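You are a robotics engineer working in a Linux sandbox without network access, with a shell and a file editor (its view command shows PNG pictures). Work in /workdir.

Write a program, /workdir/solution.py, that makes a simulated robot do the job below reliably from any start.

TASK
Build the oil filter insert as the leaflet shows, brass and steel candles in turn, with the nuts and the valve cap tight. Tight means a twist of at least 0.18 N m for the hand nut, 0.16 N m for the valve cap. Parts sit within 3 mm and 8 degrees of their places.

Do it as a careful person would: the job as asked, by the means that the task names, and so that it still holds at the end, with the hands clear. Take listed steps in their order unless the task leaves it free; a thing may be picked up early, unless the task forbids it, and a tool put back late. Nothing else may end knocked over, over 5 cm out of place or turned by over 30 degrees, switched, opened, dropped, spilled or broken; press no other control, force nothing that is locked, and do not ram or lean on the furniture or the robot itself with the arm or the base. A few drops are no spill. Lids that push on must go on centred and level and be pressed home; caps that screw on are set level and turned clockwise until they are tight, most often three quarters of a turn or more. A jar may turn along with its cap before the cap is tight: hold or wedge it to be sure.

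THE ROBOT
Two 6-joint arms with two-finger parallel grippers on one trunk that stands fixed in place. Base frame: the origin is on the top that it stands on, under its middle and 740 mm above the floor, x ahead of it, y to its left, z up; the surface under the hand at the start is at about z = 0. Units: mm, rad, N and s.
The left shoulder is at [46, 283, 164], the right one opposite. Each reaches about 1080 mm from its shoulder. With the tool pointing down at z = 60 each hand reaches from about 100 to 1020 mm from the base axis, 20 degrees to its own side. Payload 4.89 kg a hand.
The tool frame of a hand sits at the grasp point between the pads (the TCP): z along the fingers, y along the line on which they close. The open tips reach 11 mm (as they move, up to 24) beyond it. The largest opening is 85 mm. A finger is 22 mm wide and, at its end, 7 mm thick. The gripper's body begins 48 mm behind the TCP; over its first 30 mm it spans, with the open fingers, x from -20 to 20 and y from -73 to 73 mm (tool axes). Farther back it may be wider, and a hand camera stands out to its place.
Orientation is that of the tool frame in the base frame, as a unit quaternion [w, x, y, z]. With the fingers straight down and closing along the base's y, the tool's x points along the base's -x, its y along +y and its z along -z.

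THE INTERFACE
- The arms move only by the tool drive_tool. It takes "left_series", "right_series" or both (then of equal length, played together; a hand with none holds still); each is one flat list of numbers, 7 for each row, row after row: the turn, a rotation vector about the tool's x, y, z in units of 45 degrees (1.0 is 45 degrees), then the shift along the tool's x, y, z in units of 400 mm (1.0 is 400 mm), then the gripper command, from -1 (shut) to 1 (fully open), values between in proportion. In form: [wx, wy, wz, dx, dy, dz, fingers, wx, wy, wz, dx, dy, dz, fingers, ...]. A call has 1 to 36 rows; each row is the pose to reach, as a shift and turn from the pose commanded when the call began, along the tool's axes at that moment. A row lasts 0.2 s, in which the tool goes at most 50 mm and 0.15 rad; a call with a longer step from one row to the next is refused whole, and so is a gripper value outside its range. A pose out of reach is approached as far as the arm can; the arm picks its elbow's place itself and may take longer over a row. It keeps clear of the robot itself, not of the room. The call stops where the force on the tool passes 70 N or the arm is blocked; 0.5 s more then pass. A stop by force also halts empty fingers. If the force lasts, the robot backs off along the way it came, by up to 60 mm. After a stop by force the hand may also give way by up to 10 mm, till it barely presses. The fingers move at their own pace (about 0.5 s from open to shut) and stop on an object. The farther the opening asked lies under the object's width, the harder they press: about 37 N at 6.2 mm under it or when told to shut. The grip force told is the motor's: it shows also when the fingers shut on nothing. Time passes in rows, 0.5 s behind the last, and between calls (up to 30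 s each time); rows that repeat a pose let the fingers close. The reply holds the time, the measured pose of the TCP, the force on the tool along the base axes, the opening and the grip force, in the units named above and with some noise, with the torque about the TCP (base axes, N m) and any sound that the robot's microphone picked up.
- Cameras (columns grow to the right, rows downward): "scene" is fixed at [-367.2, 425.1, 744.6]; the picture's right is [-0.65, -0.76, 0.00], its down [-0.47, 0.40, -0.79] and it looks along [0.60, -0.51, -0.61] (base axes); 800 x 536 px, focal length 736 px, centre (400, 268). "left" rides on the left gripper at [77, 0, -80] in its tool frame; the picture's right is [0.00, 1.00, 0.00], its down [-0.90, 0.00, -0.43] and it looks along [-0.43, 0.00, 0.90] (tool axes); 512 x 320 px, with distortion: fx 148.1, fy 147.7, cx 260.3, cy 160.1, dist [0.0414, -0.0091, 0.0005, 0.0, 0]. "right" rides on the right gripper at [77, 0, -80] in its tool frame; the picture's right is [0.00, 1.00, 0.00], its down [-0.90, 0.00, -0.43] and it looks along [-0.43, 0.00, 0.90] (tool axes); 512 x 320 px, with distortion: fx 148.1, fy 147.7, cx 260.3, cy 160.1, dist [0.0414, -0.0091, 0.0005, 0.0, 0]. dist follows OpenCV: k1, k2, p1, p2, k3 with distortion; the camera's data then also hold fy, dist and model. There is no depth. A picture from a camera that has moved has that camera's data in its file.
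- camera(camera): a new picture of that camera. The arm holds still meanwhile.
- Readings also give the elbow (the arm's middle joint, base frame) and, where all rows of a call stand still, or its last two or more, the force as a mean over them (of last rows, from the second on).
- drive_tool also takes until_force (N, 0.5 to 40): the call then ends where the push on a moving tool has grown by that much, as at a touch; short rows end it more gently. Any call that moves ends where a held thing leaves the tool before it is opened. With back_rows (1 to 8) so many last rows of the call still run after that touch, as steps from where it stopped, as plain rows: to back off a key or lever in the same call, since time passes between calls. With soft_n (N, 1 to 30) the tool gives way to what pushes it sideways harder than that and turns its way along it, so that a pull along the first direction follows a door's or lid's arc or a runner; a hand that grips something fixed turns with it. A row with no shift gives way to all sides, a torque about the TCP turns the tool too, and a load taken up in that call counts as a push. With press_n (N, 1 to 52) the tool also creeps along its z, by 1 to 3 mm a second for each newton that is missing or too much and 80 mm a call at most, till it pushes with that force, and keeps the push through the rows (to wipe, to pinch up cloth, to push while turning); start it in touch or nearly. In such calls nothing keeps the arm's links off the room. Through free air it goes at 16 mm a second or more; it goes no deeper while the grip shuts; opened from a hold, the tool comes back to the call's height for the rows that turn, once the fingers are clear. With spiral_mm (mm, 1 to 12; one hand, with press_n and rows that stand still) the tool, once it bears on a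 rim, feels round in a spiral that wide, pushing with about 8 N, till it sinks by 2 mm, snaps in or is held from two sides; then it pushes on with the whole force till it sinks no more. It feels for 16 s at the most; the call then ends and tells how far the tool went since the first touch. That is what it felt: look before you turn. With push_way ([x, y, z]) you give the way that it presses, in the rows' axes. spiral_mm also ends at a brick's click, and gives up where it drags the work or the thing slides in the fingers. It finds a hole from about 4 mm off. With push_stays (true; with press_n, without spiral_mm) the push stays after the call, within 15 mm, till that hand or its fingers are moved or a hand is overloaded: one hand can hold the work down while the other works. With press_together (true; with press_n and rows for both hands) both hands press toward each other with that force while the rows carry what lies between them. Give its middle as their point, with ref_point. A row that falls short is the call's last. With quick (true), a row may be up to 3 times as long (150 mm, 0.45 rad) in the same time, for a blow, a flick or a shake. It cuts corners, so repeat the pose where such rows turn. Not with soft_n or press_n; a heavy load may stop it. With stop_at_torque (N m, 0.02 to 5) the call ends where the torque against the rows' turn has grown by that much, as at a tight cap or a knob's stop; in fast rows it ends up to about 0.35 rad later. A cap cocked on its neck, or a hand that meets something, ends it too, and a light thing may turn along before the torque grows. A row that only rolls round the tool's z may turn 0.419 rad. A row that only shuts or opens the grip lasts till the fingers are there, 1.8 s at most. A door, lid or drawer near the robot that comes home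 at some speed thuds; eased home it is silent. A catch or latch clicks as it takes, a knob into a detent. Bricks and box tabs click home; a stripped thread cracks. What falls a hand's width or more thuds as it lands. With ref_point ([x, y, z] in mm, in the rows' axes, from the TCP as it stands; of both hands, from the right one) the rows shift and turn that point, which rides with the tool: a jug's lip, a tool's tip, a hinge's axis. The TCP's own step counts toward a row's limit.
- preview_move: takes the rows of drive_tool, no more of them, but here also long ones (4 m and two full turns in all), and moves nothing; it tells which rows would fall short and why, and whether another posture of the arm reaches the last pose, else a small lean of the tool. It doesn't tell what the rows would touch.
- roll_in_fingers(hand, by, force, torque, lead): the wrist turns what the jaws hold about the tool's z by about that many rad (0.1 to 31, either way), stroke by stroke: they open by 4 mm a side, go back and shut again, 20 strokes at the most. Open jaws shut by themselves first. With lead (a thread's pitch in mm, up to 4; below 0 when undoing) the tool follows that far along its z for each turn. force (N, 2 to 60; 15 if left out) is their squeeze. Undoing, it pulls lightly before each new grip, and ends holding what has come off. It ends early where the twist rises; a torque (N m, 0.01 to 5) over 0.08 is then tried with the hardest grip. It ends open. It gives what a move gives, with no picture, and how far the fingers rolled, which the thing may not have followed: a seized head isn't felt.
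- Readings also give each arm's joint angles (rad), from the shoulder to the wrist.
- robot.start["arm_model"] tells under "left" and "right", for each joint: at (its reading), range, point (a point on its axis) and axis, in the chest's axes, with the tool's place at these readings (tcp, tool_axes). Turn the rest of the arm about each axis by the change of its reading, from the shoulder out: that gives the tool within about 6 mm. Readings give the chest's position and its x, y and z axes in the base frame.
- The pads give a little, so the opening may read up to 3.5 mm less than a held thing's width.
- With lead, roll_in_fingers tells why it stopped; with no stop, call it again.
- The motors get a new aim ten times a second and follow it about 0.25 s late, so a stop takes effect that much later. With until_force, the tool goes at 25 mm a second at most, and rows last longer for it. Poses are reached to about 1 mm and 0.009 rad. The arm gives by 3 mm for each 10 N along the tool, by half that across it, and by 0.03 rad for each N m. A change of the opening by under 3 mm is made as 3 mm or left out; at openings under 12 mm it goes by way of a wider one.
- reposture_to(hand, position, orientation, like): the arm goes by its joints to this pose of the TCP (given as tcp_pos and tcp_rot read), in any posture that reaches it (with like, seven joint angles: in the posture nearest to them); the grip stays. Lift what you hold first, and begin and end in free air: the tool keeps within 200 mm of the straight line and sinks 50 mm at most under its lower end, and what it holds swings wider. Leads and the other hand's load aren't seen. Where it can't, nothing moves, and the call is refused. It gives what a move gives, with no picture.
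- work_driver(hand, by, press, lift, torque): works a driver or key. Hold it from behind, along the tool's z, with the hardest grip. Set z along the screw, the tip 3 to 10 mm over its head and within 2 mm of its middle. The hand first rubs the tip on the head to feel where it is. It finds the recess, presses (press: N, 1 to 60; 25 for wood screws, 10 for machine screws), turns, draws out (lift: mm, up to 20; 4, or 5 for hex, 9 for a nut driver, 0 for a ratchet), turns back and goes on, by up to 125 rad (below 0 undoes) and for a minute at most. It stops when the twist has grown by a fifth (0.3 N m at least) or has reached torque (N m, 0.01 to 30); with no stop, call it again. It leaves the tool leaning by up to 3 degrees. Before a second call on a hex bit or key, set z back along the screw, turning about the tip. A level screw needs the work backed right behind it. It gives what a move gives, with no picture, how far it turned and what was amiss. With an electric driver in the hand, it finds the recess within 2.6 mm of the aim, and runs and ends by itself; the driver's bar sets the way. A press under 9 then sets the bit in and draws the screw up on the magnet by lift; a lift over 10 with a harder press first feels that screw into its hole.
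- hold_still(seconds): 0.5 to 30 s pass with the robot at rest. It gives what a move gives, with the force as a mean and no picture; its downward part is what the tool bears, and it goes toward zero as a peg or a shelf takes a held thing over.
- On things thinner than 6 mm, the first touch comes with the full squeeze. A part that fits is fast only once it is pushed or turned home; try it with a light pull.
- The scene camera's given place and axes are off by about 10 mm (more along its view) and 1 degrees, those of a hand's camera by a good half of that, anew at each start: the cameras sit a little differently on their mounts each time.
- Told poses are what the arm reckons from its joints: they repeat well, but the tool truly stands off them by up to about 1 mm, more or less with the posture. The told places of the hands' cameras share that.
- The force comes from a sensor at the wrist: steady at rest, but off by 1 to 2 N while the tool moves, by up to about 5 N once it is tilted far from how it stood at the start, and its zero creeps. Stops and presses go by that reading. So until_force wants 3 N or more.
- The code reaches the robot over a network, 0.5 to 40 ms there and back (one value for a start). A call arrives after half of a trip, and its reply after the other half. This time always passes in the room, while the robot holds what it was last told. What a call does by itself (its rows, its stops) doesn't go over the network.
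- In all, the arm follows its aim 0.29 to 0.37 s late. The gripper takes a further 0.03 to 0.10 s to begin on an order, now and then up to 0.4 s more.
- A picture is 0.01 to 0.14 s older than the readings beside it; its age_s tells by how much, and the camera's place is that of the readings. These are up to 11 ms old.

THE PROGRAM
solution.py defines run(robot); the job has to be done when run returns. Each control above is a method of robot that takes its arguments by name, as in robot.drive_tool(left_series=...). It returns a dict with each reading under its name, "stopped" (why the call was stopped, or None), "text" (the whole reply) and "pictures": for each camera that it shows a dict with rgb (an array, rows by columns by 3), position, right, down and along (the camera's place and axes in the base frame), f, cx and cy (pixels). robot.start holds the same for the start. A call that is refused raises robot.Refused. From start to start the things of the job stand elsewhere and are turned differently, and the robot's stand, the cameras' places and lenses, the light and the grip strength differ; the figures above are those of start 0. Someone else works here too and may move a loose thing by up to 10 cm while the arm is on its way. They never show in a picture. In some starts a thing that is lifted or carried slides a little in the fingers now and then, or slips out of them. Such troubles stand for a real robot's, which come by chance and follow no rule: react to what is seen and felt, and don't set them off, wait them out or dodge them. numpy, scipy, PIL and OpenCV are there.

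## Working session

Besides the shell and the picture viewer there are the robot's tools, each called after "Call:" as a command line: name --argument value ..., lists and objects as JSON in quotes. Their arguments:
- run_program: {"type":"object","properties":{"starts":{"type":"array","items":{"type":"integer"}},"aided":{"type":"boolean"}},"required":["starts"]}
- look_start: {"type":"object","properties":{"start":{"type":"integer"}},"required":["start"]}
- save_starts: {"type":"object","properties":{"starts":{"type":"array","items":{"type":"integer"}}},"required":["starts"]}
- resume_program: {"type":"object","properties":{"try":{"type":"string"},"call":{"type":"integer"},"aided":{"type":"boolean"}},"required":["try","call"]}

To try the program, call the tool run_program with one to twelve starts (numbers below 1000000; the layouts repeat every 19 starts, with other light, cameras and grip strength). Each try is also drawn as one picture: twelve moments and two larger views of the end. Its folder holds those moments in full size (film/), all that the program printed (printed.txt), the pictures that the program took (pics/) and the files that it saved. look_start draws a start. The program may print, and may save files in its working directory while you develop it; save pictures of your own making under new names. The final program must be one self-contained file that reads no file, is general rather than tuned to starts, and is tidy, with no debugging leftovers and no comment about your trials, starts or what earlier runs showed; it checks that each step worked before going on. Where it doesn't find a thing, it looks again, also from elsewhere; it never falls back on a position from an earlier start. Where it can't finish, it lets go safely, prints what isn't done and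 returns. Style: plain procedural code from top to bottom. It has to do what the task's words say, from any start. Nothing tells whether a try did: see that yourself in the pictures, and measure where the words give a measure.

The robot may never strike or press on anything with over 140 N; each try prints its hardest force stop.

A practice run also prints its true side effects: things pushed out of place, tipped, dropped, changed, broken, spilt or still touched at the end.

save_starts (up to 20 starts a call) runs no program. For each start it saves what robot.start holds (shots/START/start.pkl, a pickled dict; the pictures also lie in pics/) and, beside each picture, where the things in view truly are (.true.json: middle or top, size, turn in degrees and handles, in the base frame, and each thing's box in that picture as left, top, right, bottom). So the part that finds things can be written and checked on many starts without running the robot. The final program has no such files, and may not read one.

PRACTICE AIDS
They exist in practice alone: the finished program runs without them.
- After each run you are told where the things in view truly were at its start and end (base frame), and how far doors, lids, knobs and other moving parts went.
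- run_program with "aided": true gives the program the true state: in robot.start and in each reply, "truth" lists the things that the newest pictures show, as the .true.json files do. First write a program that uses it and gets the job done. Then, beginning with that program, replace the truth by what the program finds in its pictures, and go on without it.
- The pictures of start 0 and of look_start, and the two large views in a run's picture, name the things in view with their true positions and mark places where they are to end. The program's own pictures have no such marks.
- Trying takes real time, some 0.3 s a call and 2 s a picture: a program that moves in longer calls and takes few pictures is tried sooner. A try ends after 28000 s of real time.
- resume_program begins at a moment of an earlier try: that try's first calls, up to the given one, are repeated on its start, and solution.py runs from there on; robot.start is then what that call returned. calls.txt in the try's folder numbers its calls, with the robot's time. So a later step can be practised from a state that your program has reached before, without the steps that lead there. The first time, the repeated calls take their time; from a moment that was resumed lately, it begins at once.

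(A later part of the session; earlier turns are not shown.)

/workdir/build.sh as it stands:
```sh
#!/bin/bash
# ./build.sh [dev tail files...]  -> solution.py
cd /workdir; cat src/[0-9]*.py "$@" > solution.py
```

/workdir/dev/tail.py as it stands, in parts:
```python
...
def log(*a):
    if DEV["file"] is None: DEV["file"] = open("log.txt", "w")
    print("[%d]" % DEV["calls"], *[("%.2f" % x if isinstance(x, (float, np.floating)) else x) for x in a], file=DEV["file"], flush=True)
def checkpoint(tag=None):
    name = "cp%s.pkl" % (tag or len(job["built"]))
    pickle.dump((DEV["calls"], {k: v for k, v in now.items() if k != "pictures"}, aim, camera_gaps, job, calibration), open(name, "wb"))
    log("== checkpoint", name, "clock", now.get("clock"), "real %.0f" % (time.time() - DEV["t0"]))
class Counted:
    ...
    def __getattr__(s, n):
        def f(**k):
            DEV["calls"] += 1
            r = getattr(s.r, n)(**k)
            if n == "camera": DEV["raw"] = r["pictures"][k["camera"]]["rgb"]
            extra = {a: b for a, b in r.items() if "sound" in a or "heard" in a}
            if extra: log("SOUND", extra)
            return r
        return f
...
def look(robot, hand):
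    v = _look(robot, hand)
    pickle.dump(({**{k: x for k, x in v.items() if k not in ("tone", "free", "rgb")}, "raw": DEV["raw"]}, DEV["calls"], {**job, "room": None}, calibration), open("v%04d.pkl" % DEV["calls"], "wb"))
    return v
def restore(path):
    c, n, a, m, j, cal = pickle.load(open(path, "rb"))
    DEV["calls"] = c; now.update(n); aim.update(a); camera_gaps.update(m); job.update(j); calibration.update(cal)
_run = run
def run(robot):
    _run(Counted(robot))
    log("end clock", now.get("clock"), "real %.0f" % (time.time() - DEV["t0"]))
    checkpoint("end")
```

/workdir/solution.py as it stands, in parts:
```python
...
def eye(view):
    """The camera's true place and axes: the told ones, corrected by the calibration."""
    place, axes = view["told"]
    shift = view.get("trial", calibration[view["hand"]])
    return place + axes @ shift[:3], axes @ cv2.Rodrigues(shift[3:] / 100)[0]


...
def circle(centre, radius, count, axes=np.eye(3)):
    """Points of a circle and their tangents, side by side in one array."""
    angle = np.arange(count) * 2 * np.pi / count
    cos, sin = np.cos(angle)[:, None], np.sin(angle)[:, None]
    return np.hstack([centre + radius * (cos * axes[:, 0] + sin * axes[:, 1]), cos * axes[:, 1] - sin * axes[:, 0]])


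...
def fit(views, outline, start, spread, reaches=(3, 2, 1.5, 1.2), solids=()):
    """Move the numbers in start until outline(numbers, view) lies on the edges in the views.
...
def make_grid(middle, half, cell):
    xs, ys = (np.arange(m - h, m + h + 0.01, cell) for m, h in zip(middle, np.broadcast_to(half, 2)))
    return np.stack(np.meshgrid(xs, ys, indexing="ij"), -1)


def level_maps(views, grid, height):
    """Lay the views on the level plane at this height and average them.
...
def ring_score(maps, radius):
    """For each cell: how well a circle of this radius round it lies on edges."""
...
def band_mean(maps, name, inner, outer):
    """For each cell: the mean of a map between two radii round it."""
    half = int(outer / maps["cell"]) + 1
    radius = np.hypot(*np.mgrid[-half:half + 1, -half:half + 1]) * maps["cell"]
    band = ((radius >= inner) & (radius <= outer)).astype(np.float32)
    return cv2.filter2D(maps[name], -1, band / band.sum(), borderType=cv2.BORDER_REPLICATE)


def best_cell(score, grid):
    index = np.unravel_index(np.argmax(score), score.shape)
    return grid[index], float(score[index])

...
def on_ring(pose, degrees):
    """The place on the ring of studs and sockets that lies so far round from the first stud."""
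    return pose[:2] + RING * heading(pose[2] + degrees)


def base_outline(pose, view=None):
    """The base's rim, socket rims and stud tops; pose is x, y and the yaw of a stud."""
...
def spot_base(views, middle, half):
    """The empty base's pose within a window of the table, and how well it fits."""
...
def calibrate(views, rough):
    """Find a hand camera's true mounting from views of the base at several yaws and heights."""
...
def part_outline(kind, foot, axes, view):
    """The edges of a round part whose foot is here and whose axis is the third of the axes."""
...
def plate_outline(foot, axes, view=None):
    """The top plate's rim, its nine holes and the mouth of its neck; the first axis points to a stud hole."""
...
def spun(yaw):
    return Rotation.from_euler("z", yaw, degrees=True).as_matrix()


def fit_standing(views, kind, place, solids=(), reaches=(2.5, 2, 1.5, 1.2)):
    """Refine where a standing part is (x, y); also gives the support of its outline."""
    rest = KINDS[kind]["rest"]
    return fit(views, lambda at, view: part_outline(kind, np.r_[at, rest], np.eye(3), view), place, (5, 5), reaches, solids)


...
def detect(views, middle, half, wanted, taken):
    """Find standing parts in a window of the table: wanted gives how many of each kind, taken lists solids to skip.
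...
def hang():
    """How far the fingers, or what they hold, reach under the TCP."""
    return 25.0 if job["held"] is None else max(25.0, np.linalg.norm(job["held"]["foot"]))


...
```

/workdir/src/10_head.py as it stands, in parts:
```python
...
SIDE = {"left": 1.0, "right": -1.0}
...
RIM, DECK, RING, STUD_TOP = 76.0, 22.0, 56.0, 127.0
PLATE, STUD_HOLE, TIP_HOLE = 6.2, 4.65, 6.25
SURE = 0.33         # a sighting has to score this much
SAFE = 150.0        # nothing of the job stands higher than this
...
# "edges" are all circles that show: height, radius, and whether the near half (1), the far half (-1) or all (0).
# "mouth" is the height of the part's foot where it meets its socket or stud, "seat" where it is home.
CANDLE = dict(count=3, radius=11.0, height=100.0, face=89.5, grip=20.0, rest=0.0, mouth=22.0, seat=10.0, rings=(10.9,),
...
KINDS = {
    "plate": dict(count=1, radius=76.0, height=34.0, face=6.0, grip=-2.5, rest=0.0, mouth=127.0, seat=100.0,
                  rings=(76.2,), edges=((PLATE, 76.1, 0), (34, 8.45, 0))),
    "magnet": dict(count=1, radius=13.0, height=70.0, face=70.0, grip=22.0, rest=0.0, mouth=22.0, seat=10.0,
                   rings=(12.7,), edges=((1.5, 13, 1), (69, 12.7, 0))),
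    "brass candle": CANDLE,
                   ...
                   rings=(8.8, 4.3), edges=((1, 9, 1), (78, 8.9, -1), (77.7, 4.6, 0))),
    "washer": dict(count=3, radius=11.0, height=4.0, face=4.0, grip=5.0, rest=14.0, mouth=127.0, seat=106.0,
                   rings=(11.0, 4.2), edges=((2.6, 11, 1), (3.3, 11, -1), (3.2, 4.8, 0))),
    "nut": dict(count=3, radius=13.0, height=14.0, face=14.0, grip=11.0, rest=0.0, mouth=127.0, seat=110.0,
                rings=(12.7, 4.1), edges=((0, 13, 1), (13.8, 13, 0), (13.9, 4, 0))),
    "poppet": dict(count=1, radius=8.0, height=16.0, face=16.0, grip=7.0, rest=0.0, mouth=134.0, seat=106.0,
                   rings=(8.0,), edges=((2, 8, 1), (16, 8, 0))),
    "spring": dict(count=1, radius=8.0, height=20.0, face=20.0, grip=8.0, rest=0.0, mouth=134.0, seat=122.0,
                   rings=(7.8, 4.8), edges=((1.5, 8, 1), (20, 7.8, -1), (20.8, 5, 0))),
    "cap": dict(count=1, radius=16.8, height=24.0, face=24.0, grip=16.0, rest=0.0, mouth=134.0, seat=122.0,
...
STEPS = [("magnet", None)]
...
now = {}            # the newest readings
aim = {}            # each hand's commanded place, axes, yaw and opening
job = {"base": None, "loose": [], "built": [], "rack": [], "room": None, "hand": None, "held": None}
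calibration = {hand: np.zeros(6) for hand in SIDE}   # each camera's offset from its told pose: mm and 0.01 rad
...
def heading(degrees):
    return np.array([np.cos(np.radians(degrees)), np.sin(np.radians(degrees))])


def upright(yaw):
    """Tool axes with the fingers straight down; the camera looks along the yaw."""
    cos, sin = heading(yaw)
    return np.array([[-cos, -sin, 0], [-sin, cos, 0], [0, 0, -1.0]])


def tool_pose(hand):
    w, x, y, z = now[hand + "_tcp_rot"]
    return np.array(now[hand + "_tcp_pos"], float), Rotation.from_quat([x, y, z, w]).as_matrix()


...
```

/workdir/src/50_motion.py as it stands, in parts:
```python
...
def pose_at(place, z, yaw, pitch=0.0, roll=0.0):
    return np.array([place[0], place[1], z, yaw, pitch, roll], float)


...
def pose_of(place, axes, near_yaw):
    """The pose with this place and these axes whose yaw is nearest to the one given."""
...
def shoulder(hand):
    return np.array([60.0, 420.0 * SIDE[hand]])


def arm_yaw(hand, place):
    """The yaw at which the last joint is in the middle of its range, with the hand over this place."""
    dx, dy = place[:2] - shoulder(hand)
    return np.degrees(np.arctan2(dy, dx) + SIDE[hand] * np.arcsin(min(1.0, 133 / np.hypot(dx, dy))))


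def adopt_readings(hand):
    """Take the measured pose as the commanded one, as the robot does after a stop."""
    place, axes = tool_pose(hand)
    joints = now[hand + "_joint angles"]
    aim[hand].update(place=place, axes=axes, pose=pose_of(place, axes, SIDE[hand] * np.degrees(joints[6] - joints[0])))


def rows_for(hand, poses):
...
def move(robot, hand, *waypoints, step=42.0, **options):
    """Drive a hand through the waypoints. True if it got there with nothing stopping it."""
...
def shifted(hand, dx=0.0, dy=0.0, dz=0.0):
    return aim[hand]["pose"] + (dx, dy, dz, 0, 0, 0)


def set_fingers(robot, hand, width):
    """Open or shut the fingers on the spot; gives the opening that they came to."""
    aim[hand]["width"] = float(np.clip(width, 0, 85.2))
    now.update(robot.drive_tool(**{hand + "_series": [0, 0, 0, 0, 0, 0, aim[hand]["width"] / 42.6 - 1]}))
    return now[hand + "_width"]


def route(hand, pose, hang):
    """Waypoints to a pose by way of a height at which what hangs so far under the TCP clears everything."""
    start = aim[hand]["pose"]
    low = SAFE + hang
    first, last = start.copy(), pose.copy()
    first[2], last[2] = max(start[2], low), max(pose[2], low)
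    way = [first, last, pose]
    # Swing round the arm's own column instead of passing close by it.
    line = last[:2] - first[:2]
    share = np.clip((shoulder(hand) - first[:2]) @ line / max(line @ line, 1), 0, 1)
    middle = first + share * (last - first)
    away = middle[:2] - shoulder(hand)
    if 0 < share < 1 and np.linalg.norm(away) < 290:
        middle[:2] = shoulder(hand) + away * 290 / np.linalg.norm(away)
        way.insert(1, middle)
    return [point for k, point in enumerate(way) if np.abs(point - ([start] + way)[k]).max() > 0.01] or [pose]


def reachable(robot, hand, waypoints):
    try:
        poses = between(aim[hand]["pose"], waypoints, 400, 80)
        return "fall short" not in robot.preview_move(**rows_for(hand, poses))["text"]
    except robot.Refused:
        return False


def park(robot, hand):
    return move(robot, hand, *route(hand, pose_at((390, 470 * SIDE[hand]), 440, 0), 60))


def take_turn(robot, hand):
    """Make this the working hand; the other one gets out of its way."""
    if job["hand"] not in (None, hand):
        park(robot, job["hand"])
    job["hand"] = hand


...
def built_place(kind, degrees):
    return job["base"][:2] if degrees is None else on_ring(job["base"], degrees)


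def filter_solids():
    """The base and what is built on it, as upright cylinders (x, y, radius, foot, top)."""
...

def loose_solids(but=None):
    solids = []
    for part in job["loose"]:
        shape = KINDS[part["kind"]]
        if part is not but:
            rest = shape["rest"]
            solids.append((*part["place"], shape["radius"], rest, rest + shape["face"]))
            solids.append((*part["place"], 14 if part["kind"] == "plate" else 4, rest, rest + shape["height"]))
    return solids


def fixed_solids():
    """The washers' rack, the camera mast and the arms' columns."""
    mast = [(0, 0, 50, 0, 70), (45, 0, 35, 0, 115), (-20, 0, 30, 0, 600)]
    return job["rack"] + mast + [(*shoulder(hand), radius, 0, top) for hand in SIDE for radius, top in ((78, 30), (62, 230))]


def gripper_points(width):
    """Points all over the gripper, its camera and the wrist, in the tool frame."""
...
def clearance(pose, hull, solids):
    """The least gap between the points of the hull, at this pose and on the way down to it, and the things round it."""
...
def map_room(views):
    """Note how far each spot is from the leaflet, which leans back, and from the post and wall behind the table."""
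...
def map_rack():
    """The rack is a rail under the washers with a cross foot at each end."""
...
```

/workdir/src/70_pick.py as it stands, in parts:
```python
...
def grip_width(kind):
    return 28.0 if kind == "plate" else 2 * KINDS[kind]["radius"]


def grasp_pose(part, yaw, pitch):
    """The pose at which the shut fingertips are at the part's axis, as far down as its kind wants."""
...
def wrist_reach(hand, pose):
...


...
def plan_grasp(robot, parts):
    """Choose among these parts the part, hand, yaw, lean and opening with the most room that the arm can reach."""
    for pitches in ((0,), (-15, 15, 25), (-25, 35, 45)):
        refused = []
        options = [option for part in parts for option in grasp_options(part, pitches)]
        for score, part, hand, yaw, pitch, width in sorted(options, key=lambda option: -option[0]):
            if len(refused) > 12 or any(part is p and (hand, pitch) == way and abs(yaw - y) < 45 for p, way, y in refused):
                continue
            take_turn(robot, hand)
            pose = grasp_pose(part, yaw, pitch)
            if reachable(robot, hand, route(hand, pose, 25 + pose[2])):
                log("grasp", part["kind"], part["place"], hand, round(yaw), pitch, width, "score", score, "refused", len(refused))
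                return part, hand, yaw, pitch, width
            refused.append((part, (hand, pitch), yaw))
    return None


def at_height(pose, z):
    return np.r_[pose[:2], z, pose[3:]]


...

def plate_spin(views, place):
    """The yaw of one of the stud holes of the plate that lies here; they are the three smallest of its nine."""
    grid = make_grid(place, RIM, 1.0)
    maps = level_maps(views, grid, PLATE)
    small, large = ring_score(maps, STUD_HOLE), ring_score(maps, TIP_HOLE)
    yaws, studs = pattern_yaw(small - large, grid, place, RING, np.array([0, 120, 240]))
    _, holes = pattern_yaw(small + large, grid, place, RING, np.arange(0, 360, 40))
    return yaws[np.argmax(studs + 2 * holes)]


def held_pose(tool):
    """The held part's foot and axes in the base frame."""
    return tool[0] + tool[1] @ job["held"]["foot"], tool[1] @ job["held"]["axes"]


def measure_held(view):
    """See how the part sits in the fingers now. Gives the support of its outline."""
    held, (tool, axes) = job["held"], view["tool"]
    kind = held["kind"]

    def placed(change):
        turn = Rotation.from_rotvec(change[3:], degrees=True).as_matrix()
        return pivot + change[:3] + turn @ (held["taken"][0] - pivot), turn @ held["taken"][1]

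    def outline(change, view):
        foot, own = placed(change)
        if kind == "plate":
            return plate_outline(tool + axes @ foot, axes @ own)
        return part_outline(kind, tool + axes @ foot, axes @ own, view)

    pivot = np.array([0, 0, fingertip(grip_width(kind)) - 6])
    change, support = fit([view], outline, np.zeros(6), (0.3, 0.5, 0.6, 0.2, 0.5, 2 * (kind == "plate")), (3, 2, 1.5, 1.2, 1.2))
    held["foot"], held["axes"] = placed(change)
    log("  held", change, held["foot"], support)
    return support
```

```bash
cd /workdir && python3 - <<'E'
t=open('src/10_head.py').read()
t=t.replace('''# "mouth" is the height of the part's foot where it meets its socket or stud, "seat" where it is home.''',
'''# "mouth" is the height of the part's foot where it meets its socket or stud, "seat" where it is home, and "deep"
# how far the fingers can push it where that is less: to the start of its thread, or till they touch the neck.''')
t=t.replace('''rest=0.0, mouth=127.0, seat=110.0,
                rings=(12.7, 4.1),''','''rest=0.0, mouth=127.0, seat=110.0,
                deep=118.0, pitch=1.25, tight=0.18, rings=(12.7, 4.1),''')
t=t.replace('''rest=0.0, mouth=134.0, seat=106.0,
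                   rings=(8.0,),''','''rest=0.0, mouth=134.0, seat=106.0,
                   deep=125.0, rings=(8.0,),''')
t=t.replace('''mouth=134.0, seat=122.0,
                rings=(16.0,),''','''mouth=142.0, seat=120.0,
                deep=127.0, pitch=1.5, tight=0.16, rings=(16.0,),''')
t=t.replace('''rest=14.0, mouth=127.0, seat=106.0,
                   rings''','''rest=14.0, mouth=127.0, seat=106.0,
                   deep=107.5, rings''')
open('src/10_head.py','w').write(t)

t=open('src/50_motion.py').read()
t=t.replace('''def route(hand, pose, hang):
    """Waypoints to a pose by way of a height at which what hangs so far under the TCP clears everything."""
    start = aim[hand]["pose"]
    low = SAFE + hang
''','''def hang(hand):
    """How far the fingers, or what they hold, reach under the TCP."""
    return max(25.0, np.linalg.norm(job["held"]["foot"])) if job["held"] and hand == job["hand"] else 25.0


def at_height(pose, z):
    return np.r_[pose[:2], z, pose[3:]]


def route(hand, pose, extra=0.0):
    """Waypoints to a pose by way of a height at which the hand and its load clear everything."""
    start = aim[hand]["pose"]
    low = SAFE + hang(hand) + extra
''')
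t=t.replace("pose_at((390, 470 * SIDE[hand]), 440, 0), 60))","pose_at((390, 470 * SIDE[hand]), 440, 0), 35))")
t=t.replace('''def park(robot, hand):''','''def rise(robot, hand):
    """Go straight up out of the work, slowly at first."""
    top = at_height(aim[hand]["pose"], SAFE + hang(hand) + 5)
    if top[2] > aim[hand]["pose"][2]:
        move(robot, hand, shifted(hand, dz=min(25, top[2] - aim[hand]["pose"][2])), step=10)
        move(robot, hand, top)


def park(robot, hand):''')
t=t.replace('''    for part in job["loose"]:
        shape = KINDS[part["kind"]]
        if part is not but:
            rest = shape["rest"]
''','''    for part in job["loose"]:
        shape = KINDS[part["kind"]]
        if part is not but:
            rest = shape["rest"]
''')
t=t.replace('''def loose_solids(but=None):''','''def held_pose(tool):
    """The held part's foot and axes in the base frame."""
    return tool[0] + tool[1] @ job["held"]["foot"], tool[1] @ job["held"]["axes"]


def held_solids(view):
    if job["held"] is None:
        return []
    shape, foot = KINDS[job["held"]["kind"]], held_pose(view["tool"])[0]
    return [(*foot[:2], shape["radius"] + 1.5, foot[2], foot[2] + shape["face"])]


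def loose_solids(but=None):''')
open('src/50_motion.py','w').write(t)
E
cat > src/60_survey.py <<'E'

# ---------------------------------------------------------------- looking over the table

def look_from(robot, hand, poses):
    """Views from those of the poses that the hand can reach."""
    take_turn(robot, hand)
    views = []
    for pose in poses:
        way = route(hand, pose)
        if reachable(robot, hand, way) and move(robot, hand, *way):
            views.append(look(robot, hand))
    return views


def sweep(robot, hand, z):
    """Views of this hand's half of the table."""
    stops = ((340, 400, 90), (520, 420, 0), (520, 190, 0), (470, -20, -50), (320, 20, -60), (200, 120, -80), (290, 210, 20))
    return look_from(robot, hand, [pose_at((x, y * SIDE[hand]), z, yaw * SIDE[hand]) for x, y, yaw in stops])


def circle_round(robot, hand, middle, lift):
    """Views of a spot from four sides, or from as near to that as the arm can stand."""
    away = np.minimum(middle, (520, 900)) - shoulder(hand)
    stand = shoulder(hand) + away * np.clip(np.linalg.norm(away), 280, 720) / np.linalg.norm(away)
    yaws = arm_yaw(hand, stand) + np.array([-135, -45, 45, 135])
    if aim[hand]["pose"][3] > yaws.mean():
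        yaws = yaws[::-1]
    return look_from(robot, hand, [pose_at(stand, SAFE + hang(hand) + lift, yaw) for yaw in yaws])


def missing():
    """How many parts of each kind are neither built, held nor known to stand somewhere."""
    known = [part["kind"] for part in job["loose"] + [job["held"]] if part] + [kind for kind, _ in job["built"]]
    return {kind: shape["count"] - known.count(kind) for kind, shape in KINDS.items() if shape["count"] > known.count(kind)}


def take_stock(views, middle, half):
    """Forget the parts in a window of the table that the views no longer show there, and find the missing ones."""
    for part in list(job["loose"]):
        if (abs(part["place"] - middle) <= half).all():
            near = sorted(views, key=lambda view: np.linalg.norm(eye(view)[0][:2] - part["place"]))[:5]
            place, support = fit_standing(near, part["kind"], part["place"], filter_solids() + loose_solids(part))
            if support < 0.35 or np.linalg.norm(place - part["place"]) > 4:
                log("GONE", part, place, support)
                job["loose"] = [other for other in job["loose"] if other is not part]
    found = detect(views, middle, half, missing(), filter_solids()[:1] + loose_solids())
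    job["loose"] += [{"kind": kind, "place": place} for kind, place, _ in found]
    log("found", *["%s %d,%d %.2f;" % (kind, *place, score) for kind, place, score in found], "missing", missing())
    map_rack()


def look_again(robot, middle):
    """Take stock of what stands round a spot."""
    hand = min(SIDE, key=lambda hand: abs(np.linalg.norm(middle - shoulder(hand)) - 420) + 150 * (hand != job["hand"]))
    take_stock(circle_round(robot, hand, middle, 30), middle, 135)


def search_table(robot, z):
    """Take stock of the whole table."""
    hands = sorted(SIDE, key=lambda hand: hand != job["hand"])
    take_stock([view for hand in hands for view in sweep(robot, hand, z)], *TABLE)


def survey(robot):
    """Calibrate both cameras on the base and find every part."""
    views = []
    for hand, side in SIDE.items():
        own = sweep(robot, hand, 215)
        for attempt in range(3):
            rough = spot_base(own, (320, 0), (230, 400))[0][:2]
            yaw = arm_yaw(hand, rough)
            stops = [(0, 0, 165, 120), (0, 0, 165, 0), (0, 0, 165, -120), (60, 70, 245, -60), (0, -70, 245, 60)]
            close = look_from(robot, hand, [pose_at(rough + (dx, dy), z, yaw + turn * side) for dx, dy, z, turn in stops])
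            pose, support = calibrate(close, rough) if len(close) > 3 else (None, 0)
            log("calibrated", hand, pose, support, calibration[hand])
            if support > 0.5:
                break
            calibration[hand] = np.zeros(6)
            own = sweep(robot, hand, 260 + 40 * attempt)
        else:
            return False
        job["base"] = pose
        views += own + close
    take_stock(views, *TABLE)
    map_room(views)
    return True


def has_plate():
    return ("plate", None) in job["built"]


def filter_outline(pose, view):
    """The edges of the filter as it is built so far that tell where it stands."""
    if has_plate():
        line = plate_outline(np.r_[pose[:2], KINDS["plate"]["seat"]], spun(pose[2]))[0]
        line = np.vstack([line] + [circle(np.r_[on_ring(pose, degrees), STUD_TOP], 2.85, 20) for degrees in (0, 120, 240)])
    else:
        line = base_outline(pose)[0]
    return line, np.ones(len(line))


def fit_filter(views, reaches=(3, 2, 1.5, 1.2)):
    """The filter's pose in the views, starting from where it is thought to be, and the support of its outline."""
    solids = [(x, y, radius + 1.5, foot, top) for x, y, radius, foot, top in filter_solids()[1:]] + loose_solids()
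    return fit(views, filter_outline, job["base"], (3, 3, 3), reaches, solids + held_solids(views[-1]))


def refit_filter(view):
    """Bring the filter's pose up to date from a view. False if it isn't where it was."""
    pose, support = fit_filter([view])
    log("  filter", pose - job["base"], support)
    if support > 0.35:
        job["base"] = pose
    return support > 0.35


def find_filter(robot, hand):
    """Look for the filter round where it last stood."""
    last = job["base"]
    for lift in (30, 110):
        views = circle_round(robot, hand, last[:2], lift)
        if not views:
            continue
        grid = make_grid(last[:2], 220, 1.5)
        maps = level_maps(views, grid, KINDS["plate"]["seat"] + PLATE if has_plate() else DECK)
        place = best_cell(ring_score(maps, RIM) + (not has_plate()) * band_mean(maps, "green", 0, RIM), grid)[0]
        fits = []
        for turn in range(-56, 57, 8):
            job["base"] = np.r_[place, last[2] + turn]
            fits.append(fit_filter(views, (4, 3, 2, 1.5)))
        job["base"], support = max(fits, key=lambda found: found[1])
        log("FILTER found", job["base"], support, "was", last)
        if support > 0.4:
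            return True
        job["base"] = last
    return False
E
python3 - <<'E'
t=open('/workdir/src/10_head.py').read()
t=t.replace('''SURE = 0.33 ''','''TABLE = np.array([350.0, 0.0]), np.array([330.0, 620.0])    # the middle and half the size of what is searched
SURE = 0.33 ''')
open('/workdir/src/10_head.py','w').write(t)

t=open('/workdir/src/70_pick.py').read()
t=t.replace("route(hand, pose, 25 + pose[2])","route(hand, pose, pose[2] - 25)")
a=t.index('def at_height'); b=t.index('def plate_spin')
t=t[:a]+'''def approach(robot, part, hand, yaw, pitch):
    """Come down round a part in two looks. Gives the views, or None if the part isn't there or the way is blocked."""
    kind, views = part["kind"], []
    over = KINDS[kind]["rest"] + KINDS[kind]["height"] + 34
    for z, reaches in ((SAFE + 25, (4, 3, 2, 1.5, 1.2)), (over, (2.5, 2, 1.5, 1.2))):
        pose = at_height(grasp_pose(part, yaw, pitch), z)
        if not move(robot, hand, *([pose] if views else route(hand, pose))):
            return None
        views.append(look(robot, hand))
        place, support = fit_standing(views[-1:], kind, part["place"], filter_solids() + loose_solids(part), reaches)
        log(" seen", place - part["place"], support)
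        if support < 0.3:
            return None
        part["place"] = place
    pose = grasp_pose(part, yaw, pitch)
    return views if move(robot, hand, at_height(pose, over - 5), pose, step=5, until_force=6) else None


def pick(robot, kind):
    """Take a part of this kind and lift it a little. True if the working hand then holds it."""
    plan = plan_grasp(robot, [part for part in job["loose"] if part["kind"] == kind])
    if plan is None:
        return False
    part, hand, yaw, pitch, width = plan
    aim[hand]["width"] = width
    views = approach(robot, part, hand, yaw, pitch)
    job["loose"] = [other for other in job["loose"] if other is not part]
    if views and abs(set_fingers(robot, hand, 0) - grip_width(kind)) < 2:
        tool, axes = tool_pose(hand)
        foot = axes.T @ (np.r_[part["place"], KINDS[kind]["rest"]] - tool) * (1, 0, 1)
        own = axes.T @ spun(plate_spin(views, part["place"]) if kind == "plate" else 0.0)
        log(" shut", now[hand + "_width"], now[hand + "_finger_force"], foot)
        job["held"] = {"kind": kind, "foot": foot, "axes": own, "taken": (foot, own), "leans": pitch != 0}
        move(robot, hand, shifted(hand, dz=20), step=10)
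        if holding(hand):
            return True
    log("PICK FAILED", bool(views), now[hand + "_width"])
    job["held"] = None
    set_fingers(robot, hand, width)
    rise(robot, hand)
    look_again(robot, part["place"])
    return False


def holding(hand):
    return job["held"] is not None and now[hand + "_width"] > grip_width(job["held"]["kind"]) - 4


'''+t[b:]
a=t.index('def held_pose'); b=t.index('def measure_held')
t=t[:a]+t[b:]
t=t.replace('return 28.0 if kind','return 29.0 if kind')
open('/workdir/src/70_pick.py','w').write(t)
E
cat > src/80_place.py <<'E'

# ---------------------------------------------------------------- putting in place

def carrying_pose(place, z, yaw):
    """The tool's pose at about this yaw that holds the part upright with its foot at this place and height."""
    held = job["held"]
    axes = Rotation.align_vectors([(0, 0, 1)], [upright(yaw) @ held["axes"][:, 2]])[0].as_matrix() @ upright(yaw)
    return pose_of(np.r_[place, z] - axes @ held["foot"], axes, yaw)


def foot_height(hand):
    return held_pose(tool_pose(hand))[0][2]


def release(robot, hand):
    set_fingers(robot, hand, grip_width(job["held"]["kind"]) + 8)
    job["held"] = None
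    rise(robot, hand)


def set_down(robot, hand):
    """Stand the held part on a free spot of the table where it is easy to take again."""
    kind = job["held"]["kind"]
    solids = filter_solids() + loose_solids() + fixed_solids()
    spots, others = make_grid((320, 0), (140, 400), 20).reshape(-1, 2), np.array(solids)
    room = (np.linalg.norm(spots[:, None] - others[:, :2], axis=2) - others[:, 2]).min(1) - KINDS[kind]["radius"]
    score = np.minimum(room, 60) - abs(np.linalg.norm(spots - shoulder(hand), axis=1) - 400) / 6
    score -= np.linalg.norm(spots - aim[hand]["pose"][:2], axis=1) / 40
    hull = gripper_points(grip_width(kind) + 8)
    for spot in spots[np.argsort(-score)[:12]]:
        for yaw in sorted(arm_yaw(hand, spot) + np.arange(-150, 151, 30), key=lambda yaw: abs(yaw - aim[hand]["pose"][3])):
            low = carrying_pose(spot, -3, yaw)
            if 270 < wrist_reach(hand, low) < 800 and clearance(low, hull, solids) > 8 and reachable(robot, hand, route(hand, low)):
                if not move(robot, hand, *route(hand, carrying_pose(spot, 15, yaw))):
                    return False
                move(robot, hand, low, step=2, until_force=4)
                log("set down", kind, spot, held_pose(tool_pose(hand))[0])
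                job["loose"].append({"kind": kind, "place": held_pose(tool_pose(hand))[0][:2]})
                release(robot, hand)
                return True
    return False


def plate_yaw(near):
    """The tool's yaw, nearest to the one given, at which the held plate's stud holes are over the studs."""
    hole = upright(0) @ job["held"]["axes"][:, 0]
    return near + (job["base"][2] - np.degrees(np.arctan2(hole[1], hole[0])) - near + 60) % 120 - 60


def plan_placing(robot, hand, kind, degrees):
    """The yaw with the most room for the hand at the part's seat; for a thread, one that leaves a long first turn."""
    place, shape, options = built_place(kind, degrees), KINDS[kind], []
    depth = shape.get("deep", shape["seat"])
    hull = gripper_points(grip_width(kind) + 8)
    solids = [solid for solid in filter_solids() if np.hypot(*(solid[:2] - place)) > 1] + loose_solids() + fixed_solids()
    middle = arm_yaw(hand, place)
    yaws = middle + np.arange(60 if "pitch" in shape else -150, 151, 10)
    if kind == "plate":
        yaws = [yaw for yaw in plate_yaw(0) + np.arange(-480, 481, 120) if abs(yaw - middle) < 150]
    for yaw in yaws:
        gap = clearance(carrying_pose(place, depth, yaw), hull, solids)
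        facing = heading(yaw) @ (job["base"][:2] - place) / RING
        options.append((min(gap, 7) + 1.5 * facing - abs(yaw - aim[hand]["pose"][3]) / 200, gap, yaw))
    for _, gap, yaw in sorted(options, reverse=True)[:10]:
        if reachable(robot, hand, route(hand, carrying_pose(place, depth, yaw))):
            log("place", kind, degrees, round(yaw), "gap", round(gap, 1))
            return yaw
    return None


def bring_over(robot, hand, kind, degrees):
    """Carry the held part to just over its seat and line it up by sight. True if it got there."""
    yaw, mouth = plan_placing(robot, hand, kind, degrees), KINDS[kind]["mouth"]
    if yaw is None:
        log("NO PLACING")
        return False
    # The plate would hide the base, so it stops short of it for the look.
    aside = 105 * heading(yaw) * (kind == "plate")
    if not move(robot, hand, *route(hand, carrying_pose(built_place(kind, degrees) + aside, SAFE + 5, yaw))):
        return False
    view = look(robot, hand)
    measure_held(view)
    if not refit_filter(view):
        find_filter(robot, hand)
        return False
    if kind == "plate":
        yaw = plate_yaw(yaw)
        if not move(robot, hand, carrying_pose(built_place(kind, degrees), SAFE + 5, yaw)):
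            return False
    if mouth < 100:
        if not move(robot, hand, carrying_pose(built_place(kind, degrees), mouth + 16, yaw), step=25):
            return False
        if not refit_filter(look(robot, hand)):
            return False
    return move(robot, hand, carrying_pose(built_place(kind, degrees), mouth + 4, yaw), step=6, until_force=8)


def insert(robot, hand, kind):
    """Push the held part down into its seat, feeling for the way in if it catches. True if it went all the way."""
    shape = KINDS[kind]
    depth = shape.get("deep", shape["seat"])
    log("  off", held_pose(tool_pose(hand))[0])
    move(robot, hand, shifted(hand, dz=max(depth - 2, shape["mouth"] - 16) - foot_height(hand)), step=1.5, until_force=12)
    log("  first", held_pose(tool_pose(hand))[0], now[hand + "_wrist_force"])
    if holding(hand) and foot_height(hand) > max(depth + 2.5, shape["mouth"] - 12):
        now.update(robot.drive_tool(**rows_for(hand, [aim[hand]["pose"]] * 3), press_n=8, spiral_mm=4))
        adopt_readings(hand)
        log("  SPIRAL", now["stopped"], held_pose(tool_pose(hand))[0], now[hand + "_wrist_force"], now["clock"])
    if holding(hand) and foot_height(hand) > depth + 1:
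        move(robot, hand, shifted(hand, dz=depth - 2 - foot_height(hand)), step=4, until_force=10)
        log("  second", held_pose(tool_pose(hand))[0], now[hand + "_wrist_force"])
    return holding(hand) and foot_height(hand) < depth + 2.5


def twist(hand):
    """How far the wrist's last joint is turned clockwise from the middle of its range, in rad."""
    return -SIDE[hand] * now[hand + "_joint angles"][6]


def roll(robot, hand, angle, step, sink, **options):
    """Turn the hand clockwise about its own axis, in steps of at most so many rad, while it sinks by so many mm."""
    count = max(1, int(np.ceil(abs(angle) / step)))
    rows = [[0, 0, share * angle / (np.pi / 4), 0, 0, share * sink / 400, aim[hand]["width"] / 42.6 - 1]
            for share in np.arange(1, count + 1) / count]
    now.update(robot.drive_tool(**{hand + "_series": np.ravel(rows).tolist()}, **options))
    adopt_readings(hand)
    log("   roll %.2f" % angle, "twist %.2f" % twist(hand), tool_pose(hand)[0], now[hand + "_wrist_force"], now[hand + "_moment"][2], now[hand + "_width"], now[hand + "_finger_force"], now["stopped"])
    return "torque" in (now["stopped"] or "")


def seated_pose(kind, degrees, yaw):
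    """The pose at which the fingers hold a part that is home."""
    return grasp_pose({"kind": kind, "place": built_place(kind, degrees)}, yaw, 0) + (0, 0, KINDS[kind]["seat"], 0, 0, 0)


def regrip(robot, hand, kind, degrees, start):
    """Let go of a nut or the cap, turn the wrist back to this twist and grip again. True if the fingers found it."""
    set_fingers(robot, hand, grip_width(kind) + 10)
    roll(robot, hand, start - twist(hand), 0.41, aim[hand]["pose"][2] - seated_pose(kind, degrees, 0)[2] - 1.5)
    return abs(set_fingers(robot, hand, 0) - grip_width(kind)) < 2


def tighten(robot, hand, kind):
    """Turn slowly till the twist is well over what counts as tight. True if it got there."""
    torque = KINDS[kind]["tight"] + 0.1
    stopped = roll(robot, hand, 1.7, 0.05, 0.2, stop_at_torque=torque)
    return stopped or now[hand + "_moment"][2] > torque - 0.05


def screw_on(robot, hand, kind, degrees):
    """Run a nut or the cap down its thread stroke by stroke and tighten it. True if it is tight."""
    roll(robot, hand, 2.9 - twist(hand), 0.3, 0, press_n=6, stop_at_torque=0.15)
    for _ in range(14):
        if not regrip(robot, hand, kind, degrees, -2.9):
            return False
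        if roll(robot, hand, 5.8, 0.41, KINDS[kind]["pitch"] * 5.8 / (2 * np.pi), stop_at_torque=0.15):
            if regrip(robot, hand, kind, degrees, min(twist(hand) - 0.3, 1.0)) and tighten(robot, hand, kind):
                return True
    return False


def retighten(robot, hand, kind, degrees):
    """Come down on a nut that is already on and tighten it once more."""
    yaw = arm_yaw(hand, built_place(kind, degrees)) + 60
    aim[hand]["width"] = grip_width(kind) + 12
    if not move(robot, hand, *route(hand, at_height(seated_pose(kind, degrees, yaw), SAFE + 30))):
        return False
    tight = (refit_filter(look(robot, hand)) and move(robot, hand, seated_pose(kind, degrees, yaw), step=5, until_force=8)
             and abs(set_fingers(robot, hand, 0) - grip_width(kind)) < 2 and tighten(robot, hand, kind))
    set_fingers(robot, hand, grip_width(kind) + 10)
    rise(robot, hand)
    return tight


def check_seated(view, kind, degrees):
    """How well the view shows this part in its seat."""
    place = np.r_[built_place(kind, degrees), KINDS[kind]["seat"]]
    solids = filter_solids() + loose_solids()
    at, support = fit([view], lambda at, view: part_outline(kind, at, np.eye(3), view), place, (2, 2, 0.5), (2, 1.5, 1.2), solids)
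    log("  seated", kind, at - place, support)
    return support


def fetch(robot, kind):
    """Get a part of this kind into the fingers, straight from above. True if the working hand then holds it."""
    if not any(part["kind"] == kind for part in job["loose"]):
        search_table(robot, 240)
    if not pick(robot, kind):
        return False
    return not job["held"]["leans"] or set_down(robot, job["hand"]) and pick(robot, kind)


def fit_part(robot, kind, degrees):
    """Fetch a part and put it in its place, trying again where that fails. True if it is home."""
    for _ in range(6):
        if job["held"] is None and not fetch(robot, kind):
            continue
        hand = job["hand"]
        if bring_over(robot, hand, kind, degrees) and insert(robot, hand, kind):
            tight = "pitch" not in KINDS[kind] or screw_on(robot, hand, kind, degrees)
            release(robot, hand)
            view = look(robot, hand)
            check_seated(view, kind, degrees)
            job["built"].append((kind, degrees))
            refit_filter(view)
            return tight
        log("PLACE FAILED", now[hand + "_width"], tool_pose(hand)[0])
        if holding(hand):
            rise(robot, hand)
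        else:
            release(robot, hand)
            look_again(robot, aim[hand]["pose"][:2])
    return False
E
cat > src/90_run.py <<'E'

# ---------------------------------------------------------------- the job

def begin(robot):
    now.update(robot.start)
    for hand in SIDE:
        aim[hand] = {"width": 85.2}
        adopt_readings(hand)
    for hand in SIDE:
        move(robot, hand, shifted(hand, dz=max(0, 350 - aim[hand]["pose"][2])))
    for hand in sorted(SIDE, key=lambda hand: -aim[hand]["pose"][1] * SIDE[hand]):
        park(robot, hand)
    return survey(robot)


def build(robot):
    """Take the leaflet's steps in their order. Gives what went wrong, or None."""
    for kind, degrees in STEPS[len(job["built"]):]:
        checkpoint()
        if not fit_part(robot, kind, degrees):
            return "a %s could not be fitted" % kind
        # Each nut draws the plate down a little and so eases the others.
        if (kind, degrees) == ("nut", 240):
            for nut in (0, 120, 240):
                if not any(retighten(robot, job["hand"], "nut", nut) for _ in range(3)):
                    return "a nut could not be tightened"
    return None


def finish(robot, trouble):
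    """Put down what is still held, take the hands away and tell how the job stands."""
    if job["held"] is not None and not set_down(robot, job["hand"]):
        release(robot, job["hand"])
    if job["hand"]:
        park(robot, job["hand"])
    if trouble:
        print("Not done: %s. Not in place: %s." % (trouble, ", ".join(kind for kind, _ in STEPS[len(job["built"]):]) or "nothing"))
    else:
        print("The filter insert is built; its nuts and cap are tight.")


def run(robot):
    finish(robot, build(robot) if begin(robot) else "the filter base was not found")
E
python3 - <<'E'
t=open('/workdir/dev/tail.py').read()
t=t.replace('''    _run(Counted(robot))
''','''    try: _run(Counted(robot))
    except Exception: log("CRASH", traceback.format_exc()); raise
''')
t=t.replace('''            extra = {a: b for a, b in r.items() if "sound" in a or "heard" in a}
            if extra: log("SOUND", extra)
''','''            extra = {a: b for a, b in r.items() if not a.startswith(("left_", "right_", "chest", "right ", "left ")) and a not in ("stopped", "text", "clock", "pictures")}
            if extra: log("EXTRA", extra)
''')
t+='''def resumed(robot, path):
    robot = Counted(robot); restore(path)
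    try: finish(robot, build(robot))
    except Exception: log("CRASH", traceback.format_exc()); raise
    checkpoint("end")
'''
open('/workdir/dev/tail.py','w').write(t)
E
./build.sh dev/tail.py; python3 -c "import solution"; python3 -m pyflakes solution.py 2>&1 | head; grep -n "route(" src/*.py | grep -v "def route" | cut -c1-150
```

```text
python3.13: No module named pyflakes
src/50_motion.py:138:    return move(robot, hand, *route(hand, pose_at((390, 470 * SIDE[hand]), 440, 0), 35))
src/60_survey.py:9:        way = route(hand, pose)
src/70_pick.py:50:            if reachable(robot, hand, route(hand, pose, pose[2] - 25)):
src/70_pick.py:63:        if not move(robot, hand, *([pose] if views else route(hand, pose))):
src/80_place.py:33:            if 270 < wrist_reach(hand, low) < 800 and clearance(low, hull, solids) > 8 and reachable(robot, hand, route(hand, low))
src/80_place.py:34:                if not move(robot, hand, *route(hand, carrying_pose(spot, 15, yaw))):
src/80_place.py:65:        if reachable(robot, hand, route(hand, carrying_pose(place, depth, yaw))):
src/80_place.py:79:    if not move(robot, hand, *route(hand, carrying_pose(built_place(kind, degrees) + aside, SAFE + 5, yaw))):
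src/80_place.py:166:    if not move(robot, hand, *route(hand, at_height(seated_pose(kind, degrees, yaw), SAFE + 30))):
```

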